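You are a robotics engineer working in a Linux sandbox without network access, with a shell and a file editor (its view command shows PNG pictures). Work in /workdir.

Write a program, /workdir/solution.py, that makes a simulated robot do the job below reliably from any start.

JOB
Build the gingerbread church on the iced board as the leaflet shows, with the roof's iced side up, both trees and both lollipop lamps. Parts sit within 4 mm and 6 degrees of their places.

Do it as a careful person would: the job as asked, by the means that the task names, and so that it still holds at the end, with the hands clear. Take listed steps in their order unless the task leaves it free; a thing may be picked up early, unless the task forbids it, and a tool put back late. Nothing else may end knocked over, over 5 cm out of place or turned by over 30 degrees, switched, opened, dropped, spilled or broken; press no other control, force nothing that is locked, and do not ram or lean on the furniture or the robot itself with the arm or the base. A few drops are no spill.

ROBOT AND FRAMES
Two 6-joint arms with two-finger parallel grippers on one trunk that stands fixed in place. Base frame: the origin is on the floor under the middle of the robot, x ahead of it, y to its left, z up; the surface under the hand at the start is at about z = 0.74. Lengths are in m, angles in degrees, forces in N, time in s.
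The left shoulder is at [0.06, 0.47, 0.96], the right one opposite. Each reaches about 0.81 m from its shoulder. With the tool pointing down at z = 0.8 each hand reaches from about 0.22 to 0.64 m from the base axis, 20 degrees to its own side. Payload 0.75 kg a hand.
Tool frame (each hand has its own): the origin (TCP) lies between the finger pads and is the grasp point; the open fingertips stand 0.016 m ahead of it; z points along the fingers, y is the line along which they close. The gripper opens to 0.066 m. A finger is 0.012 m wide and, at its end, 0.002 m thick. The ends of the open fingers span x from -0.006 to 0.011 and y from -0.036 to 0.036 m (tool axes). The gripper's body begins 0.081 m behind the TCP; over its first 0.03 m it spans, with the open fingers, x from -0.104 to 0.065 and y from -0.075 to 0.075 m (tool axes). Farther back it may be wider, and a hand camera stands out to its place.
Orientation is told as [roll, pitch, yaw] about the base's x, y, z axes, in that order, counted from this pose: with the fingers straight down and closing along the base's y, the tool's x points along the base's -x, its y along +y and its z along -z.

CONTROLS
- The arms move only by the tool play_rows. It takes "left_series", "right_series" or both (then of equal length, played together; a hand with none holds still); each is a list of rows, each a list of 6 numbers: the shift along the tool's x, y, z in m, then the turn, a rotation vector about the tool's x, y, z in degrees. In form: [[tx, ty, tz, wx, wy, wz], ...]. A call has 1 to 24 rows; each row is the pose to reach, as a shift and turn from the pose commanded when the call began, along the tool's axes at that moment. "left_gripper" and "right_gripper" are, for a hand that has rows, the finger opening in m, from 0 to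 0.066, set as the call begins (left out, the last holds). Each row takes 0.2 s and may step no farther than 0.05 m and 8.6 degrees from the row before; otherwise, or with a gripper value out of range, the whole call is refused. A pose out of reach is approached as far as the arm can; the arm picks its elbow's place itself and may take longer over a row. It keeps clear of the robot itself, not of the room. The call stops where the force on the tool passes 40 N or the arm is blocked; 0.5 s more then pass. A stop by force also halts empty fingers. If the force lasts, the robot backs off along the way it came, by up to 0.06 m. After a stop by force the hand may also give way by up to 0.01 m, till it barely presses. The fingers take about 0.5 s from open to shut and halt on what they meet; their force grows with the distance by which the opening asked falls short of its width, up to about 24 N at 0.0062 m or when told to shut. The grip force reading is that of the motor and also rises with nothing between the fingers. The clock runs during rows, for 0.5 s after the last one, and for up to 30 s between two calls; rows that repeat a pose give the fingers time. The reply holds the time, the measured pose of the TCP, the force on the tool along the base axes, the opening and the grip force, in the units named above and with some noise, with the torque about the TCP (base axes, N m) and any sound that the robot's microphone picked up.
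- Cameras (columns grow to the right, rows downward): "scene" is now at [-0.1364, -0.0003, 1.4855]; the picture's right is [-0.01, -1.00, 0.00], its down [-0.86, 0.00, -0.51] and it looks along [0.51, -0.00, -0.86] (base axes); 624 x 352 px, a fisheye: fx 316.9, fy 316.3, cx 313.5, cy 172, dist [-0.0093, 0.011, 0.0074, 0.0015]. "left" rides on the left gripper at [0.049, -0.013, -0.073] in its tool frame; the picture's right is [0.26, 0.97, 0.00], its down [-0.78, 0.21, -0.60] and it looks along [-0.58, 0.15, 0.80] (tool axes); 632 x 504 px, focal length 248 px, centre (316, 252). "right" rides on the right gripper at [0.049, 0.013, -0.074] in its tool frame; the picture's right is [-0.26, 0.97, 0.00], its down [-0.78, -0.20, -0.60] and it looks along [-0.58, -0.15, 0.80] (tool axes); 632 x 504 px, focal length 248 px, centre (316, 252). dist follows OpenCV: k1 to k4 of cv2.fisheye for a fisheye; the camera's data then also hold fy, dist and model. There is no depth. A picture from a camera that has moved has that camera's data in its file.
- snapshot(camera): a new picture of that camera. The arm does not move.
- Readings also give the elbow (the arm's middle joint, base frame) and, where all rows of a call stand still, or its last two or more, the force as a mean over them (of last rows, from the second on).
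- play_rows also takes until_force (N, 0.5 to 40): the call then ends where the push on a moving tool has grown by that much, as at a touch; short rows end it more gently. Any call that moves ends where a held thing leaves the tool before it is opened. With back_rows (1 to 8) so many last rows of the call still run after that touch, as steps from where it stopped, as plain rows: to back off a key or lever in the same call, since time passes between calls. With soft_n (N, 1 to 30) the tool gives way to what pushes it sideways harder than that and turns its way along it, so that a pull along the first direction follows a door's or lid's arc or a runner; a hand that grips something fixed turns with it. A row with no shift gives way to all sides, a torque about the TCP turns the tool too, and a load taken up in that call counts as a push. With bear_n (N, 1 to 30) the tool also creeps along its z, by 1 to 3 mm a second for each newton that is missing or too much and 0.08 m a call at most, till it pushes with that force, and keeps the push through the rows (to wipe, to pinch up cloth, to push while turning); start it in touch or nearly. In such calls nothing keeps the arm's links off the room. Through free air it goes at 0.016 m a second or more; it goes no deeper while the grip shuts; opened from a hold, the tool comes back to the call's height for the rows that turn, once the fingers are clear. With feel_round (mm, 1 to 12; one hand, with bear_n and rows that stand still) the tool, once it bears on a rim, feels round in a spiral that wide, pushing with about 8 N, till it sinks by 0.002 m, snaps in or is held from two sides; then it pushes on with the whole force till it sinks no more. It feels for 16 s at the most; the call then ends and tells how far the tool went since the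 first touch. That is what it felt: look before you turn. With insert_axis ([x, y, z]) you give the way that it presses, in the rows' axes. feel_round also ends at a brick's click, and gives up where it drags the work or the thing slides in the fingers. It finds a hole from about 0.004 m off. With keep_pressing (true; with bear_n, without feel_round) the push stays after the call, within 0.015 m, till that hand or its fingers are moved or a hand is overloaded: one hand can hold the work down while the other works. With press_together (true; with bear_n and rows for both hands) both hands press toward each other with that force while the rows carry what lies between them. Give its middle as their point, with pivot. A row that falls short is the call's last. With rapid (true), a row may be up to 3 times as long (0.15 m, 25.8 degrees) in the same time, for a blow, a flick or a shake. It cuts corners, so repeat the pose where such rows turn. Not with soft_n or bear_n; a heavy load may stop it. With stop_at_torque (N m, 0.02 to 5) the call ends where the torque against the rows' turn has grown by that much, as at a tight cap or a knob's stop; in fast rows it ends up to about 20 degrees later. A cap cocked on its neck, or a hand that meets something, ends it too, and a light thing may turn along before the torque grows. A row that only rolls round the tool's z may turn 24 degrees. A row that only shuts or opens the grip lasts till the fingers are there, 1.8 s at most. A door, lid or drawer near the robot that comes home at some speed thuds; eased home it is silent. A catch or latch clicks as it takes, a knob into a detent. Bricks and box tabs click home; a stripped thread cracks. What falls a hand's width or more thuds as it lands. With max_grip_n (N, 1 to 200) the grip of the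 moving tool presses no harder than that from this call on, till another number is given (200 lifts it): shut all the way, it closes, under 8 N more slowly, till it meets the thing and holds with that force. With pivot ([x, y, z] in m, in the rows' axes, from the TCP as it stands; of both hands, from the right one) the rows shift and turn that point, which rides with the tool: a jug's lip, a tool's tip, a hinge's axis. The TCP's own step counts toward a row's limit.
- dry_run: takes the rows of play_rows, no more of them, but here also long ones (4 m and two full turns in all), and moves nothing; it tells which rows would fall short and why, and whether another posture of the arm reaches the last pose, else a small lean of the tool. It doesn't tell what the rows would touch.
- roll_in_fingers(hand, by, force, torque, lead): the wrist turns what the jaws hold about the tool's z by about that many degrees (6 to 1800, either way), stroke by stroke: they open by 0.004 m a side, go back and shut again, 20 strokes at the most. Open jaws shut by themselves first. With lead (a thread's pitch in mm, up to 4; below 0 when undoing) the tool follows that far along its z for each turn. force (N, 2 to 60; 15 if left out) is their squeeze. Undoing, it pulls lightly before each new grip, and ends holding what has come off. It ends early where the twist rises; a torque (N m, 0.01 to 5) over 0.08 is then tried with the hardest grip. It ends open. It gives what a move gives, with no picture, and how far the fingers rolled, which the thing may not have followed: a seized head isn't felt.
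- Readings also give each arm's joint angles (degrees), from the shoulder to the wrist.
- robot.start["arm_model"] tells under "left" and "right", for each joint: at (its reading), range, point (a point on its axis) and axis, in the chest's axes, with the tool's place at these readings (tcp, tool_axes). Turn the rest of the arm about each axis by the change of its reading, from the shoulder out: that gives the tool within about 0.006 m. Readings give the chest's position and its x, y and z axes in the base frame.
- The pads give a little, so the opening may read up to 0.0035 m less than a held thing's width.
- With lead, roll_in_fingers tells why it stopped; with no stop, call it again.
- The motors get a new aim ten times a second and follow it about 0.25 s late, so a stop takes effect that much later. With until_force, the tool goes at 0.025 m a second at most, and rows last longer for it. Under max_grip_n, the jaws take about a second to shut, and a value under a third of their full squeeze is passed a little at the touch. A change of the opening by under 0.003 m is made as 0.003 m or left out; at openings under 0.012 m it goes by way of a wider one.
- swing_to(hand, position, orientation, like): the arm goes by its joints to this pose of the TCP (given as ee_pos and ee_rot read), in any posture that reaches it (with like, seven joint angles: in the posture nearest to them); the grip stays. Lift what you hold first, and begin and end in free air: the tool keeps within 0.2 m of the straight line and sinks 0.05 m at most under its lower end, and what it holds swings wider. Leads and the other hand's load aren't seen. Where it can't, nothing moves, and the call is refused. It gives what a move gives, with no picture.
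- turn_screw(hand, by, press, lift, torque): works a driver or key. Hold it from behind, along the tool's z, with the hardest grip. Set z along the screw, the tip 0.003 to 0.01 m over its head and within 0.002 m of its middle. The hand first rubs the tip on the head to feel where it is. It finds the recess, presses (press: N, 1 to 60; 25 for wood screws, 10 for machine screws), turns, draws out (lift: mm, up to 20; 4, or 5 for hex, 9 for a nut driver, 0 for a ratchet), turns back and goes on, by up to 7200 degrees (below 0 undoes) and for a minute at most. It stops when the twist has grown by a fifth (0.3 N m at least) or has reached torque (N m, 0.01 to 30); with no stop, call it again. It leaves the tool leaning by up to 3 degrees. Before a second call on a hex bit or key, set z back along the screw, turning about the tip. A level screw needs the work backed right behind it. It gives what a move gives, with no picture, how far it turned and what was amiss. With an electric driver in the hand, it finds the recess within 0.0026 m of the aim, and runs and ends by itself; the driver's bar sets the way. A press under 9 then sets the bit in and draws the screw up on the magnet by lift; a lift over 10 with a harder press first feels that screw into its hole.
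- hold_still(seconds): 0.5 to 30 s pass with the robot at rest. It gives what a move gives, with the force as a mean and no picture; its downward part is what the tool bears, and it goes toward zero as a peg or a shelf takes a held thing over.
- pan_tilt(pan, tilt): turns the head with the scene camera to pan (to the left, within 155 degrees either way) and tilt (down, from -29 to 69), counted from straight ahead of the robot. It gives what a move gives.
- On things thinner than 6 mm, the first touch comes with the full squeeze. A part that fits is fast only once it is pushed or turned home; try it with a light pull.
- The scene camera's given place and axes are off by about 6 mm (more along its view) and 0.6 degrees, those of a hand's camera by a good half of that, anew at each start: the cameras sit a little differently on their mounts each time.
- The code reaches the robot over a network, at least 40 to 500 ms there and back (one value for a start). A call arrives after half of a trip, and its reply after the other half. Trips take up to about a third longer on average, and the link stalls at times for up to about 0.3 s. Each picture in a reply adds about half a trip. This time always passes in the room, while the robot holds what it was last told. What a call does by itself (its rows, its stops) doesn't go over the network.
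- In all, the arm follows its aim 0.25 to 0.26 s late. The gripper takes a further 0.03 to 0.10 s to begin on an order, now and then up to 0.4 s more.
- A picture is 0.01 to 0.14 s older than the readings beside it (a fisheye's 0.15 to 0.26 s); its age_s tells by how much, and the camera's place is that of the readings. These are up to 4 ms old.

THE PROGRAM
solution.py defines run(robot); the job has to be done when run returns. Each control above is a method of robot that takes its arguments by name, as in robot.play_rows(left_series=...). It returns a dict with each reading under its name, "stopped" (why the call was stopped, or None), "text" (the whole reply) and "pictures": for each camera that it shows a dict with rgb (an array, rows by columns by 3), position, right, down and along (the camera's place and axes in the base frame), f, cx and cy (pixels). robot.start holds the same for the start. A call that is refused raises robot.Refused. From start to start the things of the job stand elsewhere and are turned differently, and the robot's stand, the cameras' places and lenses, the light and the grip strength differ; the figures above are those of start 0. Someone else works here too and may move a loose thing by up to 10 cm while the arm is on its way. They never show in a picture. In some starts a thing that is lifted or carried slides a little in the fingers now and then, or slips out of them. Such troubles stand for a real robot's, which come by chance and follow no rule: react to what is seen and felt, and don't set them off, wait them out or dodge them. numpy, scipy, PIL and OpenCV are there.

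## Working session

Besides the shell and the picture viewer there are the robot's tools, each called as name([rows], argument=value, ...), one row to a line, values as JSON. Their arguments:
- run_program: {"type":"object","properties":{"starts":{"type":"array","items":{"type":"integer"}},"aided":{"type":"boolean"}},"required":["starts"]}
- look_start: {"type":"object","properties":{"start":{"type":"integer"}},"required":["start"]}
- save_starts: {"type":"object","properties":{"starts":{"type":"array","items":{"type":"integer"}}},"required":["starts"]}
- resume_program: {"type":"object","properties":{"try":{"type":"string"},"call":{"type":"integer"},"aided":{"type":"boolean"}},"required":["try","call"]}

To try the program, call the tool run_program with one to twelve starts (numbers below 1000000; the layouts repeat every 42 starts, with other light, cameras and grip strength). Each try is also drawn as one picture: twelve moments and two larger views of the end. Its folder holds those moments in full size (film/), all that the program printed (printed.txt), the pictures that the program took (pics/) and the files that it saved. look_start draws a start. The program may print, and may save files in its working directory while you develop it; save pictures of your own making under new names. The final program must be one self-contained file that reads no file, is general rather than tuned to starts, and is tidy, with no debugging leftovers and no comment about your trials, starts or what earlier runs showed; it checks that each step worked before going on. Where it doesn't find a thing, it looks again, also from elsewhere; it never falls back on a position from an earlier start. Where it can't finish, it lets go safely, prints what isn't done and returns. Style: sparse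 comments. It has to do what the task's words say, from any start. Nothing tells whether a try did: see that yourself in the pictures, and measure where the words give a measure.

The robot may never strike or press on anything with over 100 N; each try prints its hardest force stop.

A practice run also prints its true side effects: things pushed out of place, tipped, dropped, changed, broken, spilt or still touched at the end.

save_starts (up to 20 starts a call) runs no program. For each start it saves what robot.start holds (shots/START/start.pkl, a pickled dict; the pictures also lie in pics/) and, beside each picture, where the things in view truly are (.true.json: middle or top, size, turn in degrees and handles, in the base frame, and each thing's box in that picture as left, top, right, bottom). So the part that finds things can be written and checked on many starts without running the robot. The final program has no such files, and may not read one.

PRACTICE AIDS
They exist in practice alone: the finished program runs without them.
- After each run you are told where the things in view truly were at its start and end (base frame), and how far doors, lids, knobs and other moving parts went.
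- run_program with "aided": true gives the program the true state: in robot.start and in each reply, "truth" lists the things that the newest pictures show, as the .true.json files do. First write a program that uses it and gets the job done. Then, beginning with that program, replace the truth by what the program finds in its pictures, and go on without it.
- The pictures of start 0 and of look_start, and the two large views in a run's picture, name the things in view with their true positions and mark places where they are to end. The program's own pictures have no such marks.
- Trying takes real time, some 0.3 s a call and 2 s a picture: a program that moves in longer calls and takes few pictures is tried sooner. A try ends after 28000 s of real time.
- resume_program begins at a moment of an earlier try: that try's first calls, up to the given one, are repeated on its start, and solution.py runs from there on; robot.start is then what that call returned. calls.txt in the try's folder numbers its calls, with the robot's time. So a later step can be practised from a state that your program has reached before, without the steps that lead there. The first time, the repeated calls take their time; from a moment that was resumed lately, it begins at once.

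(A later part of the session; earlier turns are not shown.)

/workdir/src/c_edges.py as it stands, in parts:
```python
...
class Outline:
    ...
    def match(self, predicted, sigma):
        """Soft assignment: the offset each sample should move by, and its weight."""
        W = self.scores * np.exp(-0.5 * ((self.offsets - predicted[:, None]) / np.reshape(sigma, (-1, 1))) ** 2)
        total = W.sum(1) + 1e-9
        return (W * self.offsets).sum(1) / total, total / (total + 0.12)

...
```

```bash
cd /workdir && cat lg.sh && cat dbg.py | head -150 && awk '$1>=960 && $1<=1130' runs/062_start85/log.txt | cut -c1-4,16-170 | head -150
```

```text
#!/bin/bash
# lg.sh RUN from to : compact log; K=regex of bodies to keep in look lines
awk -v a=${2:-0} -v b=${3:-99999} '$1>=a && $1<=b' runs/$1/log.txt | grep -v uncertainty | sed -E 's/ +/ /g; s/^ ?([0-9]+) [0-9]+ [0-9]+/\1/; s/\[ /[/g' | python3 -c "
import sys,re,os
K=os.environ.get('K')
for l in sys.stdin:
    l=l.rstrip()
    if K and ' look ' in l: l=' '.join(w for w in l.split() if ':' not in w or re.match(K,w))
    l=re.sub(r'(-?\d+\.\d) (-?\d+\.\d) (-?\d+\.\d) deg\] f',r'] f',l).replace(' mm ]',']')
    print(l[:int(os.environ.get('W',150))])"
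import pickle, time, traceback, base64, zlib, sys
LOG = open('log.txt', 'w')
STOP_AFTER, STATE, SKIP = 99, None, ()
#OPTIONS
np.set_printoptions(suppress=True, linewidth=220, precision=2)


class Tap:
    def __init__(s, robot):
        s.robot, s.start, s.Refused, s.n, s.truth, s.clock, s.t0 = robot, robot.start, robot.Refused, 0, [], 0, time.time()

    def __getattr__(s, name):
        def call(**k):
            s.n += 1
            r = getattr(s.robot, name)(**k)
            s.truth, s.clock = r.get('truth', s.truth) if name == 'snapshot' else s.truth, r.get('clock', s.clock)
            if r['stopped'] or 'sound' in r or 'out of reach' in r['text']:
                say('!!', name, r['stopped'], r.get('sound'), [l for l in r['text'].split('\n') if not l.startswith(('left_', 'right_', 'chest', 'head', 'clock', 'left joints', 'right joints'))], r['left_ee_pos'], r['right_ee_pos'])
            return r
        return call


def say(*a):
    print('%4d %5.0f %4.0f' % (TAP.n, TAP.clock, time.time() - TAP.t0), *a, file=LOG, flush=True)


def six(T):
    d = logm(T)
    return '[%5.1f %5.1f %5.1f mm %5.1f %5.1f %5.1f deg]' % (*d[3:] / MM, *d[:3] / DEG)


def traced(name, show):
    inner = getattr(Builder, name)

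    def outer(s, *a, **k):
        t = time.time()
        try:
            r = inner(s, *a, **k)
        except Failed as e:
            say('FAILED in', name, e)
            raise
        text = show(s, r, *a, **k)
        if text:
            say(name, text, '(%.1fs)' % (time.time() - t) if time.time() - t > 4 else '')
        return r
    setattr(Builder, name, outer)


def show_look(s, picture, hand, *a, **k):
    if picture is None:
        return 'REJECTED %.2f' % s.world.agreement()
    seen = [b for b in s.things if b.seen]
    found = s.world.outlines(picture, hand.camera, seen, 3)
    im = cv2.resize(np.clip(picture.rgb, 0, 255).astype(np.uint8), None, fx=2, fy=2, interpolation=cv2.INTER_CUBIC)
    for o in found.values():
        for p, w in zip(o.pixels, o.match(np.zeros(len(o.hue)), 0.9)[1]):
            cv2.circle(im, tuple(((p * 2 + .5) * 16).round().astype(int)), 14, (0, 255, 255) if w > .4 else (255, 0, 255), -1, cv2.LINE_AA, 4)
    cv2.imwrite('v%04d.jpg' % TAP.n, im[::-1, ::-1, ::-1], [cv2.IMWRITE_JPEG_QUALITY, 80])
    short = lambda b: ''.join(w[:2] for w in b.kind.split()) + str(s.things.index(b))
    return hand.side[0] + ' ' + ' '.join('%s:%.0f/%d' % (short(b), 100 * b.fit, b.seen) for b in seen)


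def true_error(s, b):
    d = [(np.array(t['centre']) - b.middle, t.get('tilt'), t['yaw']) for t in TAP.truth if t['name'].split()[-1] == b.kind.split()[-1]]
    d = min(d, key=lambda x: norm(x[0])) if d else None
    return '%s tilt %s yaw %s' % ((d[0] / MM).round(1), d[1], d[2]) if d and norm(d[0]) < 0.05 else '-'


def checkpoint(s):
    W, ix = s.world, lambda b: None if b is None else s.world.bodies.index(b)
    state = dict(n=TAP.n, P=W.P, bodies=[(ix(b.parent), b.local, b.known) for b in W.bodies], parts=[ix(g.part) for g in ALL_GOALS],
                 hands=[({k: v for k, v in vars(h).items() if isinstance(v, (np.ndarray, int, float))}, ix(h.held), h.joints.q) for h in s.hands],
                 own={k: v for k, v in vars(s).items() if k in ('gains', 'leaflet_anchor', 'surveyed')},
                 start={**{k: v for k, v in TAP.start.items() if '_ee_' in k}, 'pictures': {c: {**p, 'rgb': p['rgb'].shape} if not isinstance(p['rgb'], tuple) else p for c, p in TAP.start['pictures'].items()}})
    for p in state['start']['pictures'].values():
        p['rgb'] = p['rgb'] if isinstance(p['rgb'], tuple) else p['rgb'].shape
    pickle.dump(state, open('state%04d.pkl' % TAP.n, 'wb'))
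    say('checkpoint', TAP.n)


def restore(s, state):
    W = s.world
    W.P, TAP.n = state['P'], state['n']
    for b, (parent, local, known) in zip(W.bodies, state['bodies']):
        b.parent, b.local, b.known = None if parent is None else W.bodies[parent], local, known
    for g, k in zip(ALL_GOALS, state['parts']):
        g.part = None if k is None else W.bodies[k]
    for h, (values, held, q) in zip(s.hands, state['hands']):
        vars(h).update({k: v for k, v in values.items() if np.shape(v) == np.shape(getattr(h, k))})
        h.held, h.joints.q = None if held is None else W.bodies[held], q
    vars(s).update(state['own'])


def part_off(s, hand):
    goal, release = s.now
    B, got = s.board.pose, hand.held.pose @ inv(release)
    want = B @ goal.target((got - B @ goal.target())[2, 3] / MM)
    return six(pose(B[:3, :3].T @ got[:3, :3] @ want[:3, :3].T @ B[:3, :3], B[:3, :3].T @ (got - want)[:3, 3]))


def show_line(s, ok, hand, T, *a, **k):
    e = pose((hand.tool.pose @ inv(T))[:3, :3], (hand.tool.pose - T)[:3, 3])
    extra = 'part ' + part_off(s, hand) if hand.held and getattr(s, 'now', None) else ''
    return '%s off %s f %s %s' % (hand.side[0], six(e), np.array(s.reply[hand.side + '_ft_force']), extra)


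inner_seat, inner_install = Builder.seat, Builder.install


def seat(s, goal, hand, release, **k):
    s.now = goal, release
    try:
        return inner_seat(s, goal, hand, release, **k)
    finally:
        s.now = None


def install(s, goal):
    k = ALL_GOALS.index(goal)
    checkpoint(s)
    if k >= STOP_AFTER:
        raise SystemExit
    say('=====', k, goal.kind)
    inner_install(s, goal)
    if goal.part:
        say('placed', k, goal.kind, six(inv(goal.at) @ goal.part.local), 'true-est', true_error(s, goal.part))


Builder.seat, Builder.install = seat, install
traced('look', show_look)
traced('line', show_line)
def show_sink(s, r, hand, mm):
    goal, release = s.now
    return 'part %s step %.1f f %s' % (part_off(s, hand), mm, np.array(s.reply[hand.side + '_ft_force']))


traced('sink', show_sink)
traced('peck', lambda s, r, goal, hand, place, top, bottom: '%s %s %s' % (goal.kind, top, 'through' if r else 'CAUGHT'))
traced('grip', lambda s, r, hand, opening, *a, **k: '%s %s -> %.1f %.1f N' % (hand.side[0], opening, hand.opening, hand.force))
traced('hunt', lambda s, r, b, *a, **k: '%s %s %.2f %s %s' % (b.kind, b.middle.round(3) * 1000, b.fit, b.pose[:3, 2], true_error(s, b)) if r else '')
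traced('plan', lambda s, r, part, goal: '' if not isinstance(part, Body) else 'NONE' if not r[0] else ' > '.join('%s %s dir %s' % (h.side[0], (G[:3, 3] / MM).round(0), G[:3, 2]) for h, G, w, at in r[0]) + ' release ' + six(r[1]) + ' cost %.1f' % r[2])
traced('take', lambda s, r, hand, part, G, w: '%s %s' % (part.kind, six(inv(G) @ inv(part.local))))
traced('survey', lambda s, r: ' '.join('\n   %s %s %s' % (h.side, h.joints.local / DEG, six(inv(h.mount) @ h.camera.local)) for h in s.hands) + ' '.join('\n   %s %s %s' % (b.kind, b.known, b.middle.round(4) * 1000) for b in [s.board] + s.parts[-4:]))
traced('confirm', lambda s, r, b, *a, **k: '%s %s true-est %s' % (b.kind, r, true_error(s, b)))
traced('straighten', lambda s, r, g: '%s %s' % (g.kind, g.part and six(inv(g.at) @ g.part.local)))
traced('anchor', lambda s, r, h, q: '%s adrift %s off %s' % (h.side, h.adrift, (h.joints.q - q) / DEG))
traced('calibrate', lambda s, r, *a: str(r))
traced('put_aside', lambda s, r, *a, **k: str(r))
traced('watch', lambda s, r, *a, **k: '' if r else 'NOVIEW')
traced('inspect', lambda s, r: 'done')
 960 line l off [ -1.2  -0.2  -0.8 mm  -0.1   0.0  -0.1 deg] f [-2.3 -1.1 -3.2]  
 961 look r bo0:70/73 nawa3:78/17 nawa4:64/38 ga5:68/61 ropa8:77/122 lotowa10:62/71 lotowa11:62/54 uptowa13:77/120 lo21:75/82 lo22:69/77 
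 962 look l bo0:71/112 letr1:71/69 nawa4:55/84 ga5:72/64 ropa8:53/69 lotowa10:62/60 lotowa11:67/114 uptowa13:54/85 lotrha14:66/84 lotrha15:57/22 uptrha16:77/10
 962 placed 19 lollipop [ -0.1   0.2  -0.2 mm  -0.2  -4.1   0.2 deg] true-est [6.  0.  0.2] tilt 4 yaw -163.0
 967 look l bo0:77/116 letr1:59/452 nawa4:55/54 ga5:69/55 ga6:71/16 ropa7:72/13 lotowa10:68/99 lotowa11:61/56 uptowa13:85/91 lotrha14:73/110 uptrha16:73/152 cr
 967 uncertainty 1.51 
 970 look l bo0:77/96 letr1:42/45 ga5:73/40 ropa8:79/22 lotowa11:61/70 uptowa12:51/69 uptowa13:52/108 lotrha14:64/75 lotrha15:66/26 uptrha16:66/88 uptrha17:57/
 970 uncertainty 0.63 
 970 confirm lollipop True true-est [ 5.9 -0.1 -0.2] tilt 4 yaw -163.0 (15.5s)
 974 look l bo0:64/56 letr1:70/192 nawa4:52/70 ga5:67/45 ropa8:75/231 caca9:76/64 lotowa10:57/147 uptowa13:61/11 ca19:62/64 lo21:64/76 
 975 grip l 34 -> 34.7 0.1 N 
 976 line l off [  0.3   0.4  -0.9 mm   0.1   0.1   0.0 deg] f [ 0.6 -0.1  1.8]  
 977 line l off [ -0.0  -0.8   0.0 mm   0.3  -0.0   0.1 deg] f [ 0.7 -0.7  2.3]  
 978 grip l 0 -> 16.6 3.9 N 
 978 take lollipop [  1.4   0.0   1.8 mm   0.0   0.5  -0.0 deg] (20.2s)
 979 look l bo0:50/54 letr1:68/160 nawa4:48/91 ga5:50/12 ropa8:72/137 lotowa10:49/75 lo21:19/55 
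 981 look r bo0:57/182 nawa4:50/59 ga5:70/55 ga6:57/63 ropa8:75/205 caca9:60/11 lotowa10:51/154 lotowa11:68/142 uptowa12:77/18 uptowa13:49/97 lotrha14:63/74 lo
 981 uncertainty 2.66 
 984 look r bo0:72/129 nawa4:57/59 ga5:58/30 ga6:60/59 ropa8:73/149 lotowa10:50/121 lotowa11:52/104 uptowa12:71/10 uptowa13:68/115 lotrha14:66/117 lotrha15:73/
 986 look r bo0:61/98 ga5:76/75 ropa8:71/68 lotowa10:51/148 lotowa11:70/151 uptowa13:50/88 lotrha14:61/55 uptrha16:69/137 ca19:65/182 sp20:39/15 lo21:64/39 lo2
 986 uncertainty 1.61 
 986 measure_held lollipop in hand [  4.0   2.4  61.7 mm  45.7 -170.5   2.3 deg] true-est [ 6.2  0.3 -0.4] tilt 9 yaw -164.0 (47.7s)
 988 look r bo0:59/94 ga5:76/75 ropa8:69/71 lotowa10:51/152 lotowa11:70/148 uptowa13:51/87 lotrha14:62/58 uptrha16:71/139 ca19:58/83 lo21:72/28 lo22:67/85 
 990 look r bo0:59/99 ga5:72/74 ropa8:69/73 lotowa10:50/149 lotowa11:69/147 uptowa13:49/85 lotrha14:62/61 uptrha16:69/138 ca19:55/59 lo21:62/32 lo22:66/89 
 993 grip l 21.0 -> 20.6 0.1 N 
 994 grip l 27 -> 26.7 0.0 N 
 995 line l off [  1.0   0.2  -0.7 mm   0.2   0.0  -0.0 deg] f [-0.9  0.2 -3.3]  
 996 look r bo0:60/96 ga5:76/78 ropa8:70/75 lotowa10:50/151 lotowa11:69/154 uptowa13:49/90 lotrha14:61/62 uptrha16:70/142 ca19:64/191 sp20:44/14 lo21:70/75 lo2
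 997 look l bo0:61/42 letr1:70/225 nawa4:48/65 ga5:63/12 ropa8:73/224 caca9:78/83 lotowa10:53/133 ca19:70/26 lo21:83/51 
 997 straighten lollipop [ -0.2   0.3  -0.3 mm   2.6  -8.0  -0.5 deg] (113.5s)
1002 look l ropa8:69/239 caca9:65/55 lotowa10:69/13 lotowa11:74/15 uptowa12:68/28 uptowa13:73/18 cr18:67/80 ca19:71/123 sp20:53/48 
1002 uncertainty 1.72 
1005 look l bo0:65/106 ga5:78/13 ropa7:52/74 ropa8:74/81 caca9:79/32 lotowa10:65/60 lotowa11:78/68 uptowa12:82/28 uptowa13:73/48 lotrha14:53/20 uptrha16:59/44 
1007 look l bo0:69/88 nawa4:48/23 ga5:74/61 ropa8:78/157 caca9:81/26 lotowa10:64/108 lotowa11:73/90 uptowa12:79/35 uptowa13:65/90 lotrha14:72/47 uptrha16:73/45
1007 confirm cross True true-est - (20.0s)
1010 look l bo0:65/63 ropa7:66/229 ropa8:76/145 caca9:71/120 lotowa10:72/16 lotowa11:82/21 uptowa12:59/10 uptowa13:54/15 cr18:66/88 ca19:75/134 sp20:49/63 lo21
1010 uncertainty 1.66 
1013 look l bo0:59/98 letr1:70/19 nawa4:58/49 ga5:79/38 ropa7:50/13 ropa8:70/254 caca9:69/59 lotowa10:62/54 lotowa11:78/124 uptowa12:54/127 uptowa13:61/127 lot
1015 look l letr1:66/19 ga5:76/36 ropa7:55/138 ropa8:38/46 caca9:61/13 lotowa10:44/22 lotowa11:76/95 uptowa12:53/55 uptowa13:63/101 cr18:56/71 ca19:73/151 sp20
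1015 uncertainty 0.70 
1015 confirm cross True true-est - (21.0s)
1017 look l bo0:67/76 nawa4:73/14 ga5:83/22 ga6:81/15 ropa7:63/211 ropa8:66/268 caca9:70/97 lotowa10:83/16 lotowa11:74/11 uptowa12:77/13 uptowa13:72/14 lotrha1
1018 grip l 22 -> 22.7 0.1 N 
1019 line l off [ -0.1   0.3  -0.4 mm   0.2  -0.0  -0.0 deg] f [ 6.  -6.   1.8]  
1020 line l off [  1.0  -0.1  -0.2 mm   0.1  -0.2  -0.0 deg] f [-0.7 -0.8  2.3]  
1021 grip l 0 -> 6.3 18.5 N 
1021 take cross [  0.2   0.0   1.7 mm   0.0   0.0   0.0 deg] (13.2s)
1022 line l off [ -0.2   1.3  -1.2 mm   0.3   0.1   0.3 deg] f [-0.3  0.1 -4.2] part [  1.6   0.1  17.8 mm  -0.0   4.6  -0.9 deg] (4.1s)
1023 look l bo0:57/82 ga5:77/25 ropa7:66/35 ropa8:60/84 lotowa10:84/19 lotowa11:70/15 uptowa12:67/12 uptowa13:72/16 lotrha14:72/57 uptrha16:71/69 cr18:55/49 ca
1026 look r bo0:64/37 nawa4:54/56 ga5:69/65 ga6:77/51 ropa8:76/320 caca9:77/50 lotowa10:67/132 lotowa11:57/132 uptowa12:82/34 uptowa13:67/135 cr18:66/81 ca19:6
1029 look r bo0:58/99 ropa7:79/187 ropa8:61/229 caca9:65/129 lotowa10:83/28 lotowa11:77/21 uptowa12:56/26 uptowa13:62/25 lotrha14:71/57 lotrha15:71/62 uptrha16
1029 uncertainty 0.97 
1032 look r cr18:72/92 sp20:25/70 
1032 FAILED in measure_held things do not look as expected around the held cross
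1033 line l off [  0.0   0.4   0.9 mm   0.1  -0.1   0.1 deg] f [-2.   0.7 -3.3] part [  1.0   1.2  22.9 mm   0.4   5.0  -0.8 deg] 
1033 FAILED in seat things do not look as expected around the held cross
1033 FAILED in straighten things do not look as expected around the held cross
1038 look r bo0:74/62 ropa7:63/17 ropa8:76/55 caca9:71/15 lotowa10:78/92 lotowa11:83/27 uptowa12:58/47 uptowa13:53/44 ca19:71/152 sp20:36/93 lo21:69/69 lo22:72
1040 look r bo0:70/75 ga5:82/23 ropa8:74/77 lotowa10:76/74 lotowa11:81/26 uptowa12:53/36 uptowa13:51/47 lotrha14:58/38 ca19:73/183 sp20:40/101 lo21:66/61 lo22:
1042 look r bo0:73/46 ropa7:70/38 ropa8:71/60 caca9:72/31 lotowa10:83/78 uptowa12:56/51 uptowa13:54/48 ca19:72/170 sp20:26/74 lo21:71/90 lo22:73/106 
1042 confirm spire True true-est - (21.3s)
1042 checkpoint 1042
1042 ===== 13 cross
1043 plan l [ 5.  0. 41.] dir [ 0.01  0.01 -1.  ] release [  0.0   0.0   3.5 mm  -0.0  -0.0   0.0 deg] cost 0.0 
1045 look l bo0:62/131 ga5:79/26 ropa7:55/56 ropa8:62/129 caca9:52/14 lotowa10:83/19 lotowa11:66/13 uptowa12:56/10 uptowa13:71/14 lotrha14:71/52 uptrha16:67/61
1048 look r bo0:66/12 ropa7:33/47 ropa8:70/14 caca9:72/65 lotowa11:75/31 uptowa12:81/15 cr18:74/96 ca19:73/69 sp20:25/68 lo21:69/65 
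1050 look r bo0:59/120 ga5:66/21 ropa8:77/50 lotowa10:64/91 lotowa11:73/86 uptowa12:67/23 uptowa13:62/84 lotrha14:56/55 uptrha16:51/28 cr18:70/101 ca19:71/140 
1055 look r ropa7:72/39 lotowa10:63/97 lotowa11:73/123 uptowa12:50/72 cr18:75/90 ca19:74/189 sp20:44/82 
1055 uncertainty 0.69 
1055 measure_held cross in hand [  4.3   0.2  41.0 mm   0.1 178.9   0.2 deg] true-est - (43.6s)
1056 line l off [  1.0   0.2  -2.6 mm   0.2   0.1   0.1 deg] f [ 1.2 -1.4  1.1] part [ -0.0   0.8   9.5 mm  -0.2   0.2   0.1 deg]
1057 look r ropa7:73/38 lotowa10:64/96 lotowa11:72/122 uptowa12:49/72 cr18:72/96 ca19:72/189 sp20:45/80 
1058 line l off [  0.2  -1.2  -0.0 mm   0.2  -0.1   0.0 deg] f [0.6 0.4 2.5] part [  1.5   0.2  12.0 mm   0.0   0.2   0.0 deg]
1059 line l off [  0.4  -0.3  -0.8 mm   0.3   0.0  -0.1 deg] f [ 1.5 -2.3  3.1] part [  0.5   0.3  11.2 mm  -0.1   0.3  -0.1 deg]
1060 sink part [  0.1   0.5   5.5 mm   0.0   0.3   0.0 deg] step 6.1 f [ 0.3 -1.2  2. ] 
1061 sink part [  0.3   0.7   4.9 mm   0.1   0.2   0.0 deg] step 1.5 f [ 1.8 -0.7  2.6] 
1062 sink part [  0.4   1.3   3.5 mm   0.1   0.2   0.0 deg] step 1.5 f [ 0.3 -0.9  2.8] 
1063 sink part [  0.2   1.3   1.4 mm   0.1   0.2   0.1 deg] step 1.5 f [-0.1 -0.8  2.3] 
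1064 sink part [  0.1   1.3  -0.8 mm   0.1   0.2   0.1 deg] step 1.5 f [ 1.8 -1.9  1.9] 
1065 sink part [ -0.0   0.9  -3.4 mm   0.0   0.2   0.1 deg] step 2.0 f [ 1.5 -0.6  2.6] 
1065 peck cross 9 through (20.1s)
1066 look r ropa7:71/37 lotowa10:61/97 lotowa11:73/122 uptowa12:50/71 cr18:68/76 ca19:71/187 sp20:42/78 
1068 grip l 9.2 -> 8.4 0.1 N 
1069 grip l 15 -> 15.3 0.1 N 
1070 line l off [  0.4   0.4  -0.8 mm   0.2   0.0   0.0 deg] f [-0.8  0.5 -3.6]  
1071 look r ropa7:71/38 lotowa10:61/97 lotowa11:73/121 uptowa12:49/72 cr18:22/96 ca19:72/186 sp20:54/69 
1072 look l ga5:75/28 ropa7:65/175 ropa8:62/118 caca9:47/14 lotowa10:77/19 lotowa11:71/16 uptowa12:59/12 uptowa13:65/16 lotrha14:69/49 uptrha16:70/62 cr18:62/6
1072 placed 13 cross [ -8.5   2.9  -5.3 mm   1.7  -1.7   0.1 deg] true-est -
1077 look l bo0:55/53 letr1:70/77 ropa7:71/189 ropa8:42/31 caca9:63/93 lotowa11:55/17 uptowa12:60/88 uptowa13:74/69 cr18:54/116 ca19:76/92 sp20:48/49 lo21:77/5
1077 uncertainty 0.85 
1077 confirm cross True true-est - (6.4s)
1079 look l bo0:63/51 letr1:69/228 nawa3:64/43 ropa7:67/41 ropa8:76/14 caca9:62/20 lotowa10:60/144 lotowa11:56/142 uptowa12:60/164 uptowa13:75/41 cr18:42/103 c
1082 look l bo0:63/34 letr1:76/67 nawa4:46/15 ga6:79/23 ropa7:45/69 ropa8:74/323 caca9:70/94 lotowa10:53/61 uptowa12:77/64 uptowa13:61/12 lotrha15:65/58 uptrha
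1082 uncertainty 0.67 
1082 confirm spire True true-est - (17.2s)
1084 look l bo0:69/40 nawa4:74/19 ga5:77/18 ga6:74/19 ropa7:64/263 ropa8:65/288 caca9:67/118 lotowa10:83/15 lotowa11:67/12 uptowa12:72/14 uptowa13:68/14 uptrha
1085 grip l 33 -> 33.2 0.2 N 
1086 line l off [  0.9   0.6  -0.1 mm   0.1   0.0  -0.1 deg] f [ 6.2 -6.1  1.2]  
1087 line l off [  0.5   0.5  -1.3 mm  -0.1  -0.0  -0.1 deg] f [ 1.3 -1.4  3. ]  
1088 grip l 0 -> 17.0 4.6 N 
1088 take spire [  1.1   0.0   2.4 mm   0.0   0.4  -0.0 deg] (12.7s)
1089 line l off [  0.1   0.1  -0.5 mm  -0.0  -0.1   0.1 deg] f [-0.4  0.9 -3.7] part [  1.2  -0.5  17.5 mm  -0.5  -2.0   0.7 deg] (4.5s)
1090 look l bo0:73/45 letr1:71/229 ropa7:58/170 caca9:69/61 lotowa11:61/12 cr18:18/59 ca19:69/98 sp20:59/39 lo21:76/62 lo22:74/57 
1094 look r bo0:59/106 nawa4:65/46 ga5:73/41 ga6:68/65 ropa7:78/10 ropa8:78/362 caca9:79/83 lotowa10:64/109 lotowa11:74/101 uptowa12:73/49 uptowa13:57/86 lotrh
1094 uncertainty 1.00 
1096 look r bo0:62/107 ga5:71/23 ropa7:44/63 ropa8:72/89 caca9:67/70 lotowa10:62/131 lotowa11:73/111 uptowa12:78/57 uptowa13:54/88 lotrha14:59/73 uptrha16:62/6
1096 uncertainty 0.72 
1096 measure_held spire in hand [  6.6  -0.1  70.6 mm   4.1 -164.8   1.7 deg] true-est - (24.9s)
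1097 line l off [ -0.0  -0.5   0.1 mm   0.0   0.1   0.2 deg] f [ 0.5 -1.5  1.7] part [  0.5  -0.6  10.7 mm  -0.2   0.0   0.2 deg]
1098 look r bo0:63/117 ga5:76/22 ropa7:45/60 ropa8:72/92 caca9:70/70 lotowa10:62/135 lotowa11:75/97 uptowa12:77/55 uptowa13:53/92 lotrha14:62/75 uptrha16:61/61
1099 sink part [  0.1  -0.7   4.7 mm   0.2  -0.2   0.0 deg] step 6.1 f [ 1.4 -1.   4.2] 
1100 sink part [ -0.0  -0.7   3.1 mm   0.1  -0.1  -0.0 deg] step 1.5 f [ 1.7 -0.1  2.4] 
1101 sink part [  0.4  -0.5   1.2 mm   0.1  -0.1  -0.0 deg] step 1.5 f [ 1.3 -0.9  2.6] 
1102 sink part [  0.1  -0.7  -0.3 mm  -0.0   0.0  -0.1 deg] step 1.5 f [ 1.  -0.2  2.2] 
1103 sink part [  0.5  -0.4  -0.9 mm   0.1  -0.1  -0.1 deg] step 1.5 f [ 0.8 -0.4  3.1] 
1104 sink part [  0.3  -0.2  -1.3 mm   0.1   0.0  -0.0 deg] step 1.0 f [ 2.4 -3.6  8.1] 
1104 peck spire 8 through (15.9s)
1105 look r bo0:58/116 ga5:74/22 ropa7:48/63 ropa8:72/89 caca9:68/70 lotowa10:54/130 lotowa11:74/102 uptowa12:75/53 uptowa13:54/97 lotrha14:59/68 uptrha16:64/6
1106 look l bo0:70/41 letr1:72/181 ropa7:67/191 caca9:69/73 cr18:31/81 ca19:84/80 sp20:30/28 lo21:76/72 lo22:69/56 (4.1s)
1108 look r bo0:63/57 nawa4:54/59 ga5:66/17 ga6:56/41 ropa8:74/310 caca9:81/77 lotowa10:56/108 lotowa11:73/110 uptowa12:71/57 uptowa13:55/122 lotrha15:55/20 up
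1108 uncertainty 1.64 
1110 look r bo0:67/85 nawa3:50/23 nawa4:56/41 ga5:66/43 ga6:67/49 ropa7:68/15 ropa8:70/318 caca9:67/61 lotowa10:64/49 lotowa11:56/81 uptowa12:71/13 uptowa13:77
1110 uncertainty 1.41 
1112 look r bo0:69/84 nawa4:69/32 ga5:67/20 ga6:73/49 ropa8:67/358 caca9:78/69 lotowa10:65/75 lotowa11:60/123 uptowa12:80/14 uptowa13:79/128 lotrha15:70/49 upt
1112 uncertainty 1.18 
1112 measure_held spire in hand [  7.0   0.2  76.8 mm   4.3 -161.0   2.0 deg] true-est - (41.7s)
1114 grip l 20.2 -> 19.9 0.1 N 
1115 grip l 26 -> 26.0 0.0 N 
1116 line l off [  0.4  -0.6  -0.4 mm   0.1  -0.0  -0.0 deg] f [-5.9  6.6 -1.6]  
1117 look r bo0:71/84 nawa4:73/34 ga5:67/21 ga6:73/48 ropa8:66/356 caca9:77/69 lotowa10:70/73 lotowa11:60/122 uptowa12:83/13 uptowa13:82/129 lotrha15:70/51 upt
1118 look l bo0:71/42 ropa7:65/235 ropa8:70/55 caca9:68/115 lotowa10:82/12 lotowa11:65/13 cr18:41/60 ca19:69/123 sp20:40/31 lo21:73/64 lo22:71/48 
1118 straighten spire [ -0.6  -3.6  -8.6 mm   3.6   1.3  -0.5 deg] (139.3s)
1123 look l bo0:70/96 nawa4:57/62 ga5:80/43 ga6:82/12 ropa8:42/83 lotowa10:64/67 lotowa11:74/160 uptowa12:53/162 uptowa13:57/153 lotrha14:64/77 uptrha16:70/79 
1123 uncertainty 0.59 
1123 confirm spire True true-est - (5.6s)
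1126 look l bo0:65/123 letr1:73/189 nawa4:72/15 ga5:77/39 ga6:84/13 ropa7:62/53 ropa8:69/275 caca9:72/101 lotowa10:81/36 lotowa11:78/25 uptowa12:69/55 uptowa13
1126 uncertainty 1.41 
1130 look l bo0:58/75 letr1:63/337 nawa3:50/16 nawa4:61/73 ga5:73/82 ropa7:79/21 ropa8:75/245 caca9:78/43 lotowa10:65/132 lotowa11:58/45 uptowa13:79/89 cr18:61
1130 uncertainty 0.55 
1130 confirm spire True true-est - (19.1s)
```

```bash
cd /workdir && grep -nE "=====|placed|FAILED|!!|straighten|CAUGHT" runs/062_start85/log.txt | cut -c1-170 | sed -E 's/ +/ /g' | sed -n 1,80p; tail -5 runs/062_start85/printed.txt; ls runs/062_start85 | grep -v '^v' | head -50 | tr '\n' ' '
```

```text
42: 47 106 219 ===== 0 gable
74: 78 162 284 placed 0 gable [ -0.6 -0.3 -0.4 mm 0.0 0.0 0.1 deg] true-est [ 6.6 -0. 0.3] tilt 0 yaw 0.0
76: 81 172 291 ===== 1 gable
109: 113 235 371 placed 1 gable [ 0.3 0.5 -0.5 mm -0.1 0.0 0.1 deg] true-est [7. 0. 0.4] tilt 0 yaw -180.0
111: 116 247 377 ===== 2 nave wall
150: 152 315 458 peck nave wall 0 CAUGHT (8.3s)
157: 159 322 468 placed 2 nave wall [ 0.1 0.7 -0.0 mm -0.1 -0.1 0.6 deg] true-est [6.8 0.3 0.1] tilt 0 yaw 91.0
159: 162 340 479 ===== 3 nave wall
199: 198 410 559 peck nave wall 0 CAUGHT (7.9s)
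206: 205 416 569 placed 3 nave wall [ 0.1 1.2 -0.1 mm -0.0 -0.1 0.4 deg] true-est [6.1 0.6 0.2] tilt 0 yaw -90.0
208: 208 432 577 ===== 4 lower tower wall
253: 254 536 688 placed 4 lower tower wall [ 0.3 -0.7 -0.5 mm -0.2 0.2 -0.3 deg] true-est [ 6.9 -0.4 -0.3] tilt 0 yaw -180.0
255: 258 553 698 ===== 5 lower tower wall
301: 308 672 847 placed 5 lower tower wall [ 0.7 -0.5 -0.4 mm 0.4 -0.2 0.0 deg] true-est [ 6.2 0.3 -0. ] tilt 0 yaw 180.0
303: 311 684 855 ===== 6 upper tower wall
348: 357 801 980 peck upper tower wall 0 CAUGHT (7.1s)
355: 364 808 990 placed 6 upper tower wall [ 0.6 0.8 -0.5 mm 0.1 -0.5 1.4 deg] true-est [ 6.5 0.3 -0. ] tilt 0 yaw -90.0
357: 367 820 997 ===== 7 upper tower wall
403: 415 955 1149 peck upper tower wall 0 CAUGHT (8.3s)
410: 422 962 1160 placed 7 upper tower wall [ 1.1 0.6 -0.5 mm -0.2 0.2 1.9 deg] true-est [ 6.1 -0.4 0.2] tilt 0 yaw 92.0
412: 425 974 1168 ===== 8 roof panel
433: 445 1020 1217 peck roof panel 7 CAUGHT (12.3s)
440: 452 1028 1230 placed 8 roof panel [ -0.1 0.1 0.6 mm 0.2 0.0 0.2 deg] true-est [6.3 0.3 0.1] tilt 45 yaw 90.0
442: 456 1048 1242 ===== 9 roof panel
464: 477 1096 1295 peck roof panel 7 CAUGHT (15.3s)
471: 484 1103 1308 placed 9 roof panel [ 0.5 0.1 0.6 mm 0.1 -0.0 0.2 deg] true-est [5.3 0.2 0. ] tilt 45 yaw -90.0
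473: 487 1117 1316 ===== 10 cap
497: 511 1173 1376 peck cap 6 CAUGHT (15.0s)
504: 518 1180 1393 placed 10 cap [ -0.8 1.3 0.3 mm 0.3 0.2 1.5 deg] true-est -
506: 521 1192 1400 ===== 11 candy cane
524: 538 1241 1463 peck candy cane 4 CAUGHT (10.4s)
531: 545 1248 1478 placed 11 candy cane [ -0.2 0.0 0.1 mm -0.1 -0.6 -0.0 deg] true-est -
533: 548 1261 1485 ===== 12 spire
562: 577 1335 1567 peck spire 8 CAUGHT (23.5s)
569: 584 1342 1581 placed 12 spire [ -1.7 0.7 0.8 mm 0.2 -0.1 0.0 deg] true-est -
571: 588 1361 1591 ===== 13 cross
620: 641 1476 1716 placed 13 cross [ -1.9 1.1 0.0 mm -0.0 -0.1 0.3 deg] true-est -
622: 644 1491 1726 ===== 14 lower tree half
654: 677 1557 1807 placed 14 lower tree half [ -0.2 0.6 -0.3 mm 0.5 -0.2 -0.0 deg] true-est [5.2 0.6 0.7] tilt 0 yaw -90.0
656: 681 1572 1816 ===== 15 lower tree half
692: 719 1663 1930 placed 15 lower tree half [ 0.4 -0.2 0.3 mm -0.0 -0.0 0.1 deg] true-est [5.4 0.3 0. ] tilt 0 yaw 90.0
694: 722 1675 1937 ===== 16 upper tree half
747: 775 1791 2081 placed 16 upper tree half [ -0.1 0.0 -0.4 mm 0.2 0.0 0.9 deg] true-est [5.4 0.7 0.8] tilt 0 yaw 2.0
749: 779 1806 2090 ===== 17 upper tree half
795: 824 1898 2198 placed 17 upper tree half [ -0.8 -0.8 0.3 mm 0.0 -0.0 0.1 deg] true-est [4.8 0.5 0.1] tilt 0 yaw -180.0
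797: 827 1912 2206 ===== 18 lollipop
891: 916 2136 2442 placed 18 lollipop [ -0.1 0.3 0.0 mm -1.0 -2.3 0.8 deg] true-est -
893: 918 2144 2447 ===== 19 lollipop
933: 962 2232 2547 placed 19 lollipop [ -0.1 0.2 -0.2 mm -0.2 -4.1 0.2 deg] true-est [6. 0. 0.2] tilt 4 yaw -163.0
959: 997 2328 2668 straighten lollipop [ -0.2 0.3 -0.3 mm 2.6 -8.0 -0.5 deg] (113.5s)
983:1032 2431 2777 FAILED in measure_held things do not look as expected around the held cross
985:1033 2434 2779 FAILED in seat things do not look as expected around the held cross
986:1033 2434 2779 FAILED in straighten things do not look as expected around the held cross
992:1042 2459 2814 ===== 13 cross
1017:1072 2531 2905 placed 13 cross [ -8.5 2.9 -5.3 mm 1.7 -1.7 0.1 deg] true-est -
1061:1118 2641 3059 straighten spire [ -0.6 -3.6 -8.6 mm 3.6 1.3 -0.5 deg] (139.3s)
1077:1140 2717 3118 FAILED in close_on the fingers missed the spire
1078:1140 2717 3118 FAILED in take the fingers missed the spire
1079:1140 2717 3118 FAILED in straighten the fingers missed the spire
1096:1160 2773 3167 FAILED in close_on the fingers missed the spire
1097:1160 2773 3167 FAILED in take the fingers missed the spire
1098:1160 2773 3167 FAILED in straighten the fingers missed the spire
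1130:1197 2865 3277 straighten lollipop [ -0.0 0.1 -0.8 mm 2.0 7.7 -0.7 deg] (90.9s)
1154:1227 2936 3362 straighten lollipop [ 0.0 -0.1 -0.2 mm -2.9 -0.0 0.0 deg] (75.1s)
1156:1229 2947 3367 ===== 13 cross
1189:1259 3000 3428 placed 13 cross [ -1.8 -0.9 0.1 mm -0.3 -0.1 0.2 deg] true-est -
1196:1268 3030 3452 ===== 13 cross
1223:1345 3269 3637 FAILED in search the cross was not found
1225:1347 3277 3642 ===== 13 cross
1252:1419 3474 3794 FAILED in search the cross was not found
Trying again: the cross was not found
Giving up: the cross could not be put in its place
Not done: spire sits askew.
Not done: cross is not in its place.
calls 1423 real 3799 s cpu 483
calls.txt film film.png log.txt moves.pkl pics printed.txt solution.py state0047.pkl state0081.pkl state0116.pkl state0162.pkl state0208.pkl state0258.pkl state0311.pkl state0367.pkl state0425.pkl state0456.pkl state0487.pkl state0521.pkl state0548.pkl state0588.pkl state0644.pkl state0681.pkl state0722.pkl state0779.pkl state0827.pkl state0918.pkl state1042.pkl state1229.pkl state1268.pkl state1347.pkl 
```

```bash
cd /workdir && cat sh.py && ls runs/062_start85/ | grep '^v' | awk '{n=substr($0,2,4)+0; if (n>=570 && n<=645 || n>=1000 && n<=1075) printf "%s ", n}'; python3 sh.py 062_start85 0.5 4 584 640 641 1002 1010 1017 1032 1048 1071 1072 1077 1082
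```

```text
import sys,glob
from tools import *
run=sorted(glob.glob('runs/%s*'%sys.argv[1]))[0];sc=float(sys.argv[2]);n=int(sys.argv[3])
ims=[]
for a in sys.argv[4:]:
    a,*crop=a.split(':')
    if a.isdigit(): a=str(min((int(f[-8:-4]) for f in glob.glob(f'{run}/v*.jpg')),key=lambda k:abs(k-int(a))))
    f=(glob.glob(f'{run}/v{int(a):04d}.jpg') if a.isdigit() else glob.glob(f'{run}/**/{a}*',recursive=True))[0];im=load(f)
    if '/pics/' in f and 'scene' not in f: im=im[::-1,::-1]
    if crop: x,y,w,h=map(int,crop[0].split(','));im=im[y:y+h,x:x+w]
    ims.append(label(cv2.resize(np.ascontiguousarray(im),None,fx=sc,fy=sc,interpolation=cv2.INTER_AREA if sc<1 else cv2.INTER_CUBIC),a))
save('tmp/a.png',grid(ims,n))
578 583 584 590 600 602 616 618 620 628 629 631 633 635 640 641 1002 1005 1007 1010 1013 1015 1017 1023 1026 1029 1032 1038 1040 1042 1045 1048 1050 1055 1057 1066 1071 1072 
```

View /workdir/tmp/a.png

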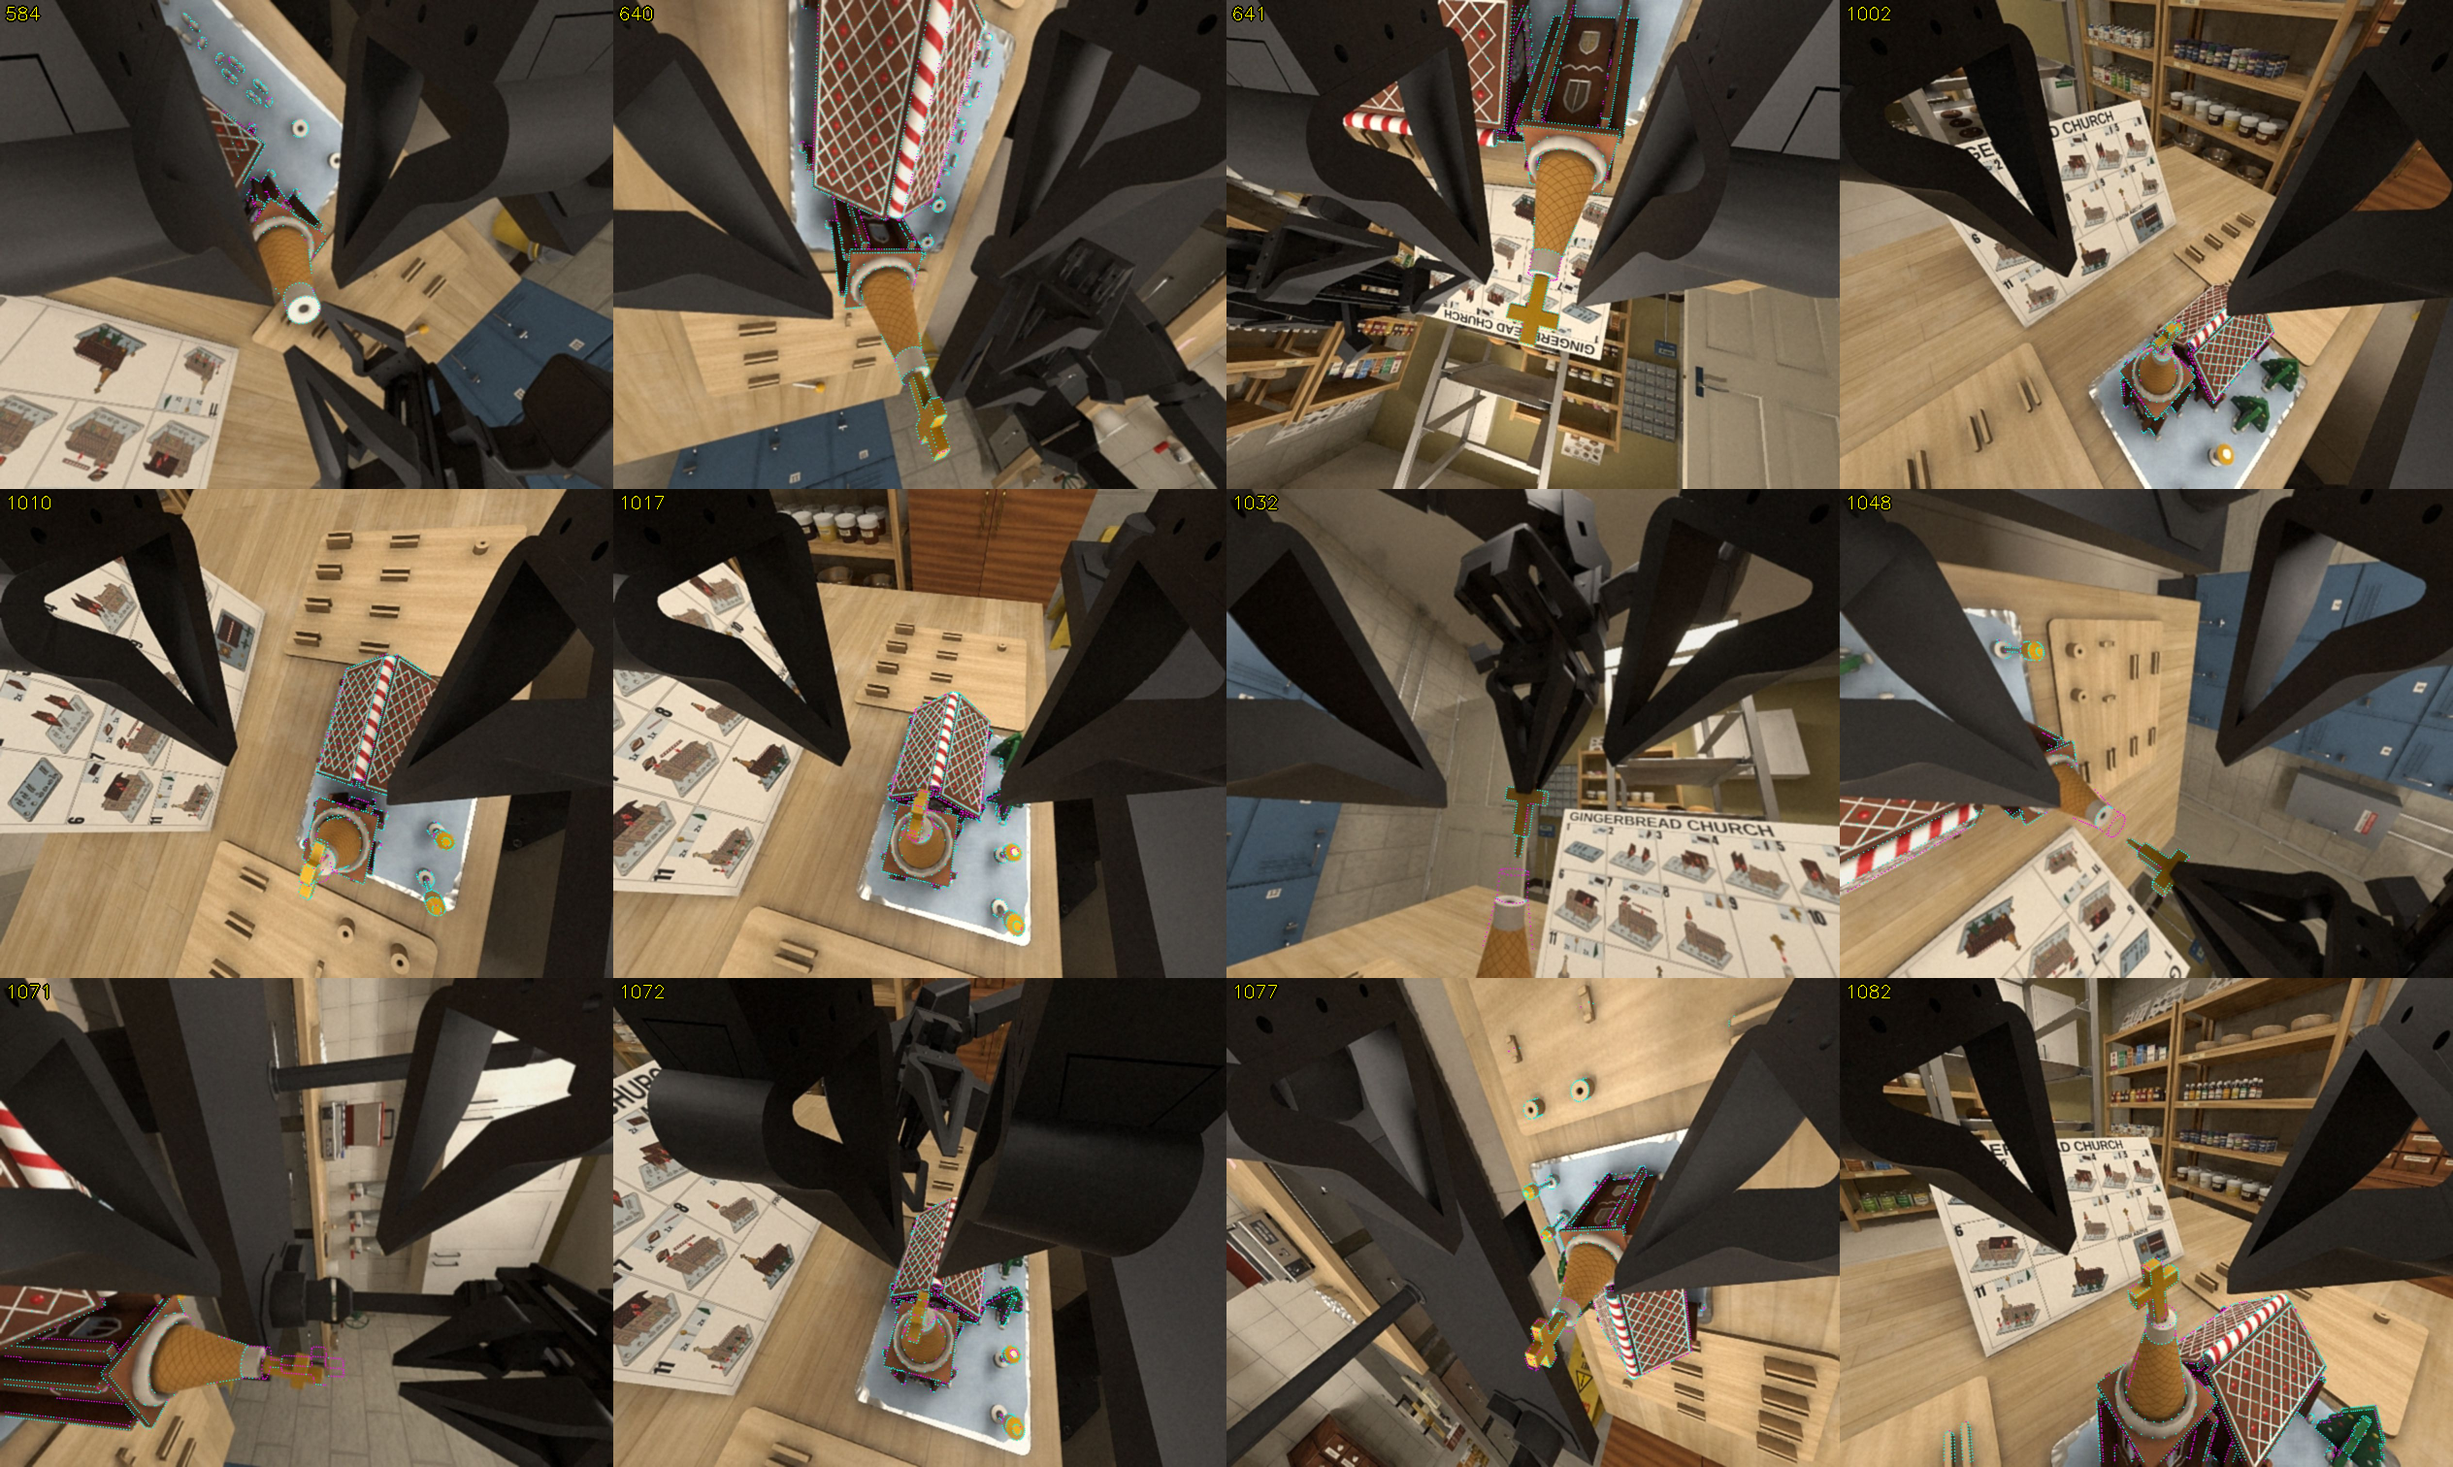

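```bash
cd /workdir && awk '$1>=560 && $1<=1010' runs/062_start85/log.txt | grep -E "sp20|cr18" | python3 -c "
import sys,re
for l in sys.stdin:
    w=l.split()
    print(w[0],w[4],*[x for x in w if re.match('sp20|cr18|ca19',x)],end=' | ')
"; echo; cat runs/062_start85/printed.txt | head -30; grep -iE "broke|side" -r runs/062_start85/*.txt | head
```

```text
562 r ca19:73/47 sp20:78/44 | 564 l ca19:68/179 sp20:78/87 | 567 l ca19:65/152 sp20:71/70 | 569 l ca19:65/147 sp20:61/66 | 578 l ca19:64/152 sp20:61/62 | 583 l ca19:68/156 sp20:66/79 | 584 r ca19:72/82 sp20:71/64 | 590 r cr18:68/72 | 600 l cr18:54/90 ca19:65/151 sp20:74/95 | 602 l cr18:70/67 ca19:73/139 sp20:81/83 | 616 l cr18:76/88 ca19:74/169 sp20:68/123 | 618 r cr18:76/44 ca19:78/74 sp20:73/75 | 620 r cr18:73/33 ca19:74/75 sp20:73/71 | 628 r cr18:71/33 ca19:76/80 sp20:72/67 | 629 l cr18:78/76 ca19:70/129 sp20:63/107 | 631 r cr18:76/23 ca19:73/182 sp20:77/69 | 633 r cr18:78/25 ca19:74/155 sp20:73/70 | 635 r cr18:75/87 ca19:74/144 sp20:71/63 | 640 r cr18:74/116 ca19:73/144 sp20:75/65 | 641 l cr18:83/72 ca19:75/146 sp20:60/74 | 661 l cr18:70/29 ca19:60/81 sp20:73/29 | 663 l cr18:74/29 ca19:59/77 sp20:70/33 | 671 l cr18:77/27 ca19:58/70 sp20:72/31 | 676 l cr18:76/26 ca19:63/76 sp20:73/46 | 735 l ca19:70/174 sp20:77/11 | 738 l ca19:68/96 sp20:56/10 | 795 l ca19:70/72 sp20:77/22 | 797 l ca19:70/71 sp20:80/20 | 805 l ca19:73/72 sp20:79/21 | 818 l ca19:71/72 sp20:77/18 | 823 l ca19:73/71 sp20:76/18 | 934 r ca19:59/188 sp20:36/55 | 967 l cr18:12/82 ca19:54/87 sp20:27/71 | 970 l ca19:74/101 sp20:12/44 | 984 r cr18:9/46 ca19:63/77 sp20:59/11 | 986 r ca19:65/182 sp20:39/15 | 996 r ca19:64/191 sp20:44/14 | 1002 l cr18:67/80 ca19:71/123 sp20:53/48 | 1005 l cr18:24/110 ca19:73/117 sp20:41/69 | 1007 l cr18:22/86 ca19:74/150 sp20:38/88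 | 1010 l cr18:66/88 ca19:75/134 sp20:49/63 | 
Trying again: things do not look as expected around the held cross
Trying again: the fingers missed the spire
Trying again: the fingers missed the spire
Trying again: the cross was not found
Trying again: the cross was not found
Giving up: the cross could not be put in its place
Not done: spire sits askew.
Not done: cross is not in its place.
calls 1423 real 3799 s cpu 483
runs/062_start85/log.txt: 852  1975 2280 put_aside True (69.6s)
runs/062_start85/log.txt: 880  2055 2355 put_aside True (74.8s)
```

```bash
cd /workdir; ls runs/062_start85/film | head -30; ls runs/ | tail -20
```

```text
00_0s.png
01_68s.png
02_151s.png
03_386s.png
04_664s.png
05_914s.png
06_1266s.png
07_1736s.png
08_2258s.png
09_2785s.png
10_3254s.png
11_3479s.png
061_start52
061_start56
061_start60
061_start70
061_start80
061_start81
061_start89
061_start95
062_start103
062_start104
062_start111
062_start116
062_start121
062_start84
062_start85
062_start86
062_start90
062_start91
062_start92
062_start96
```

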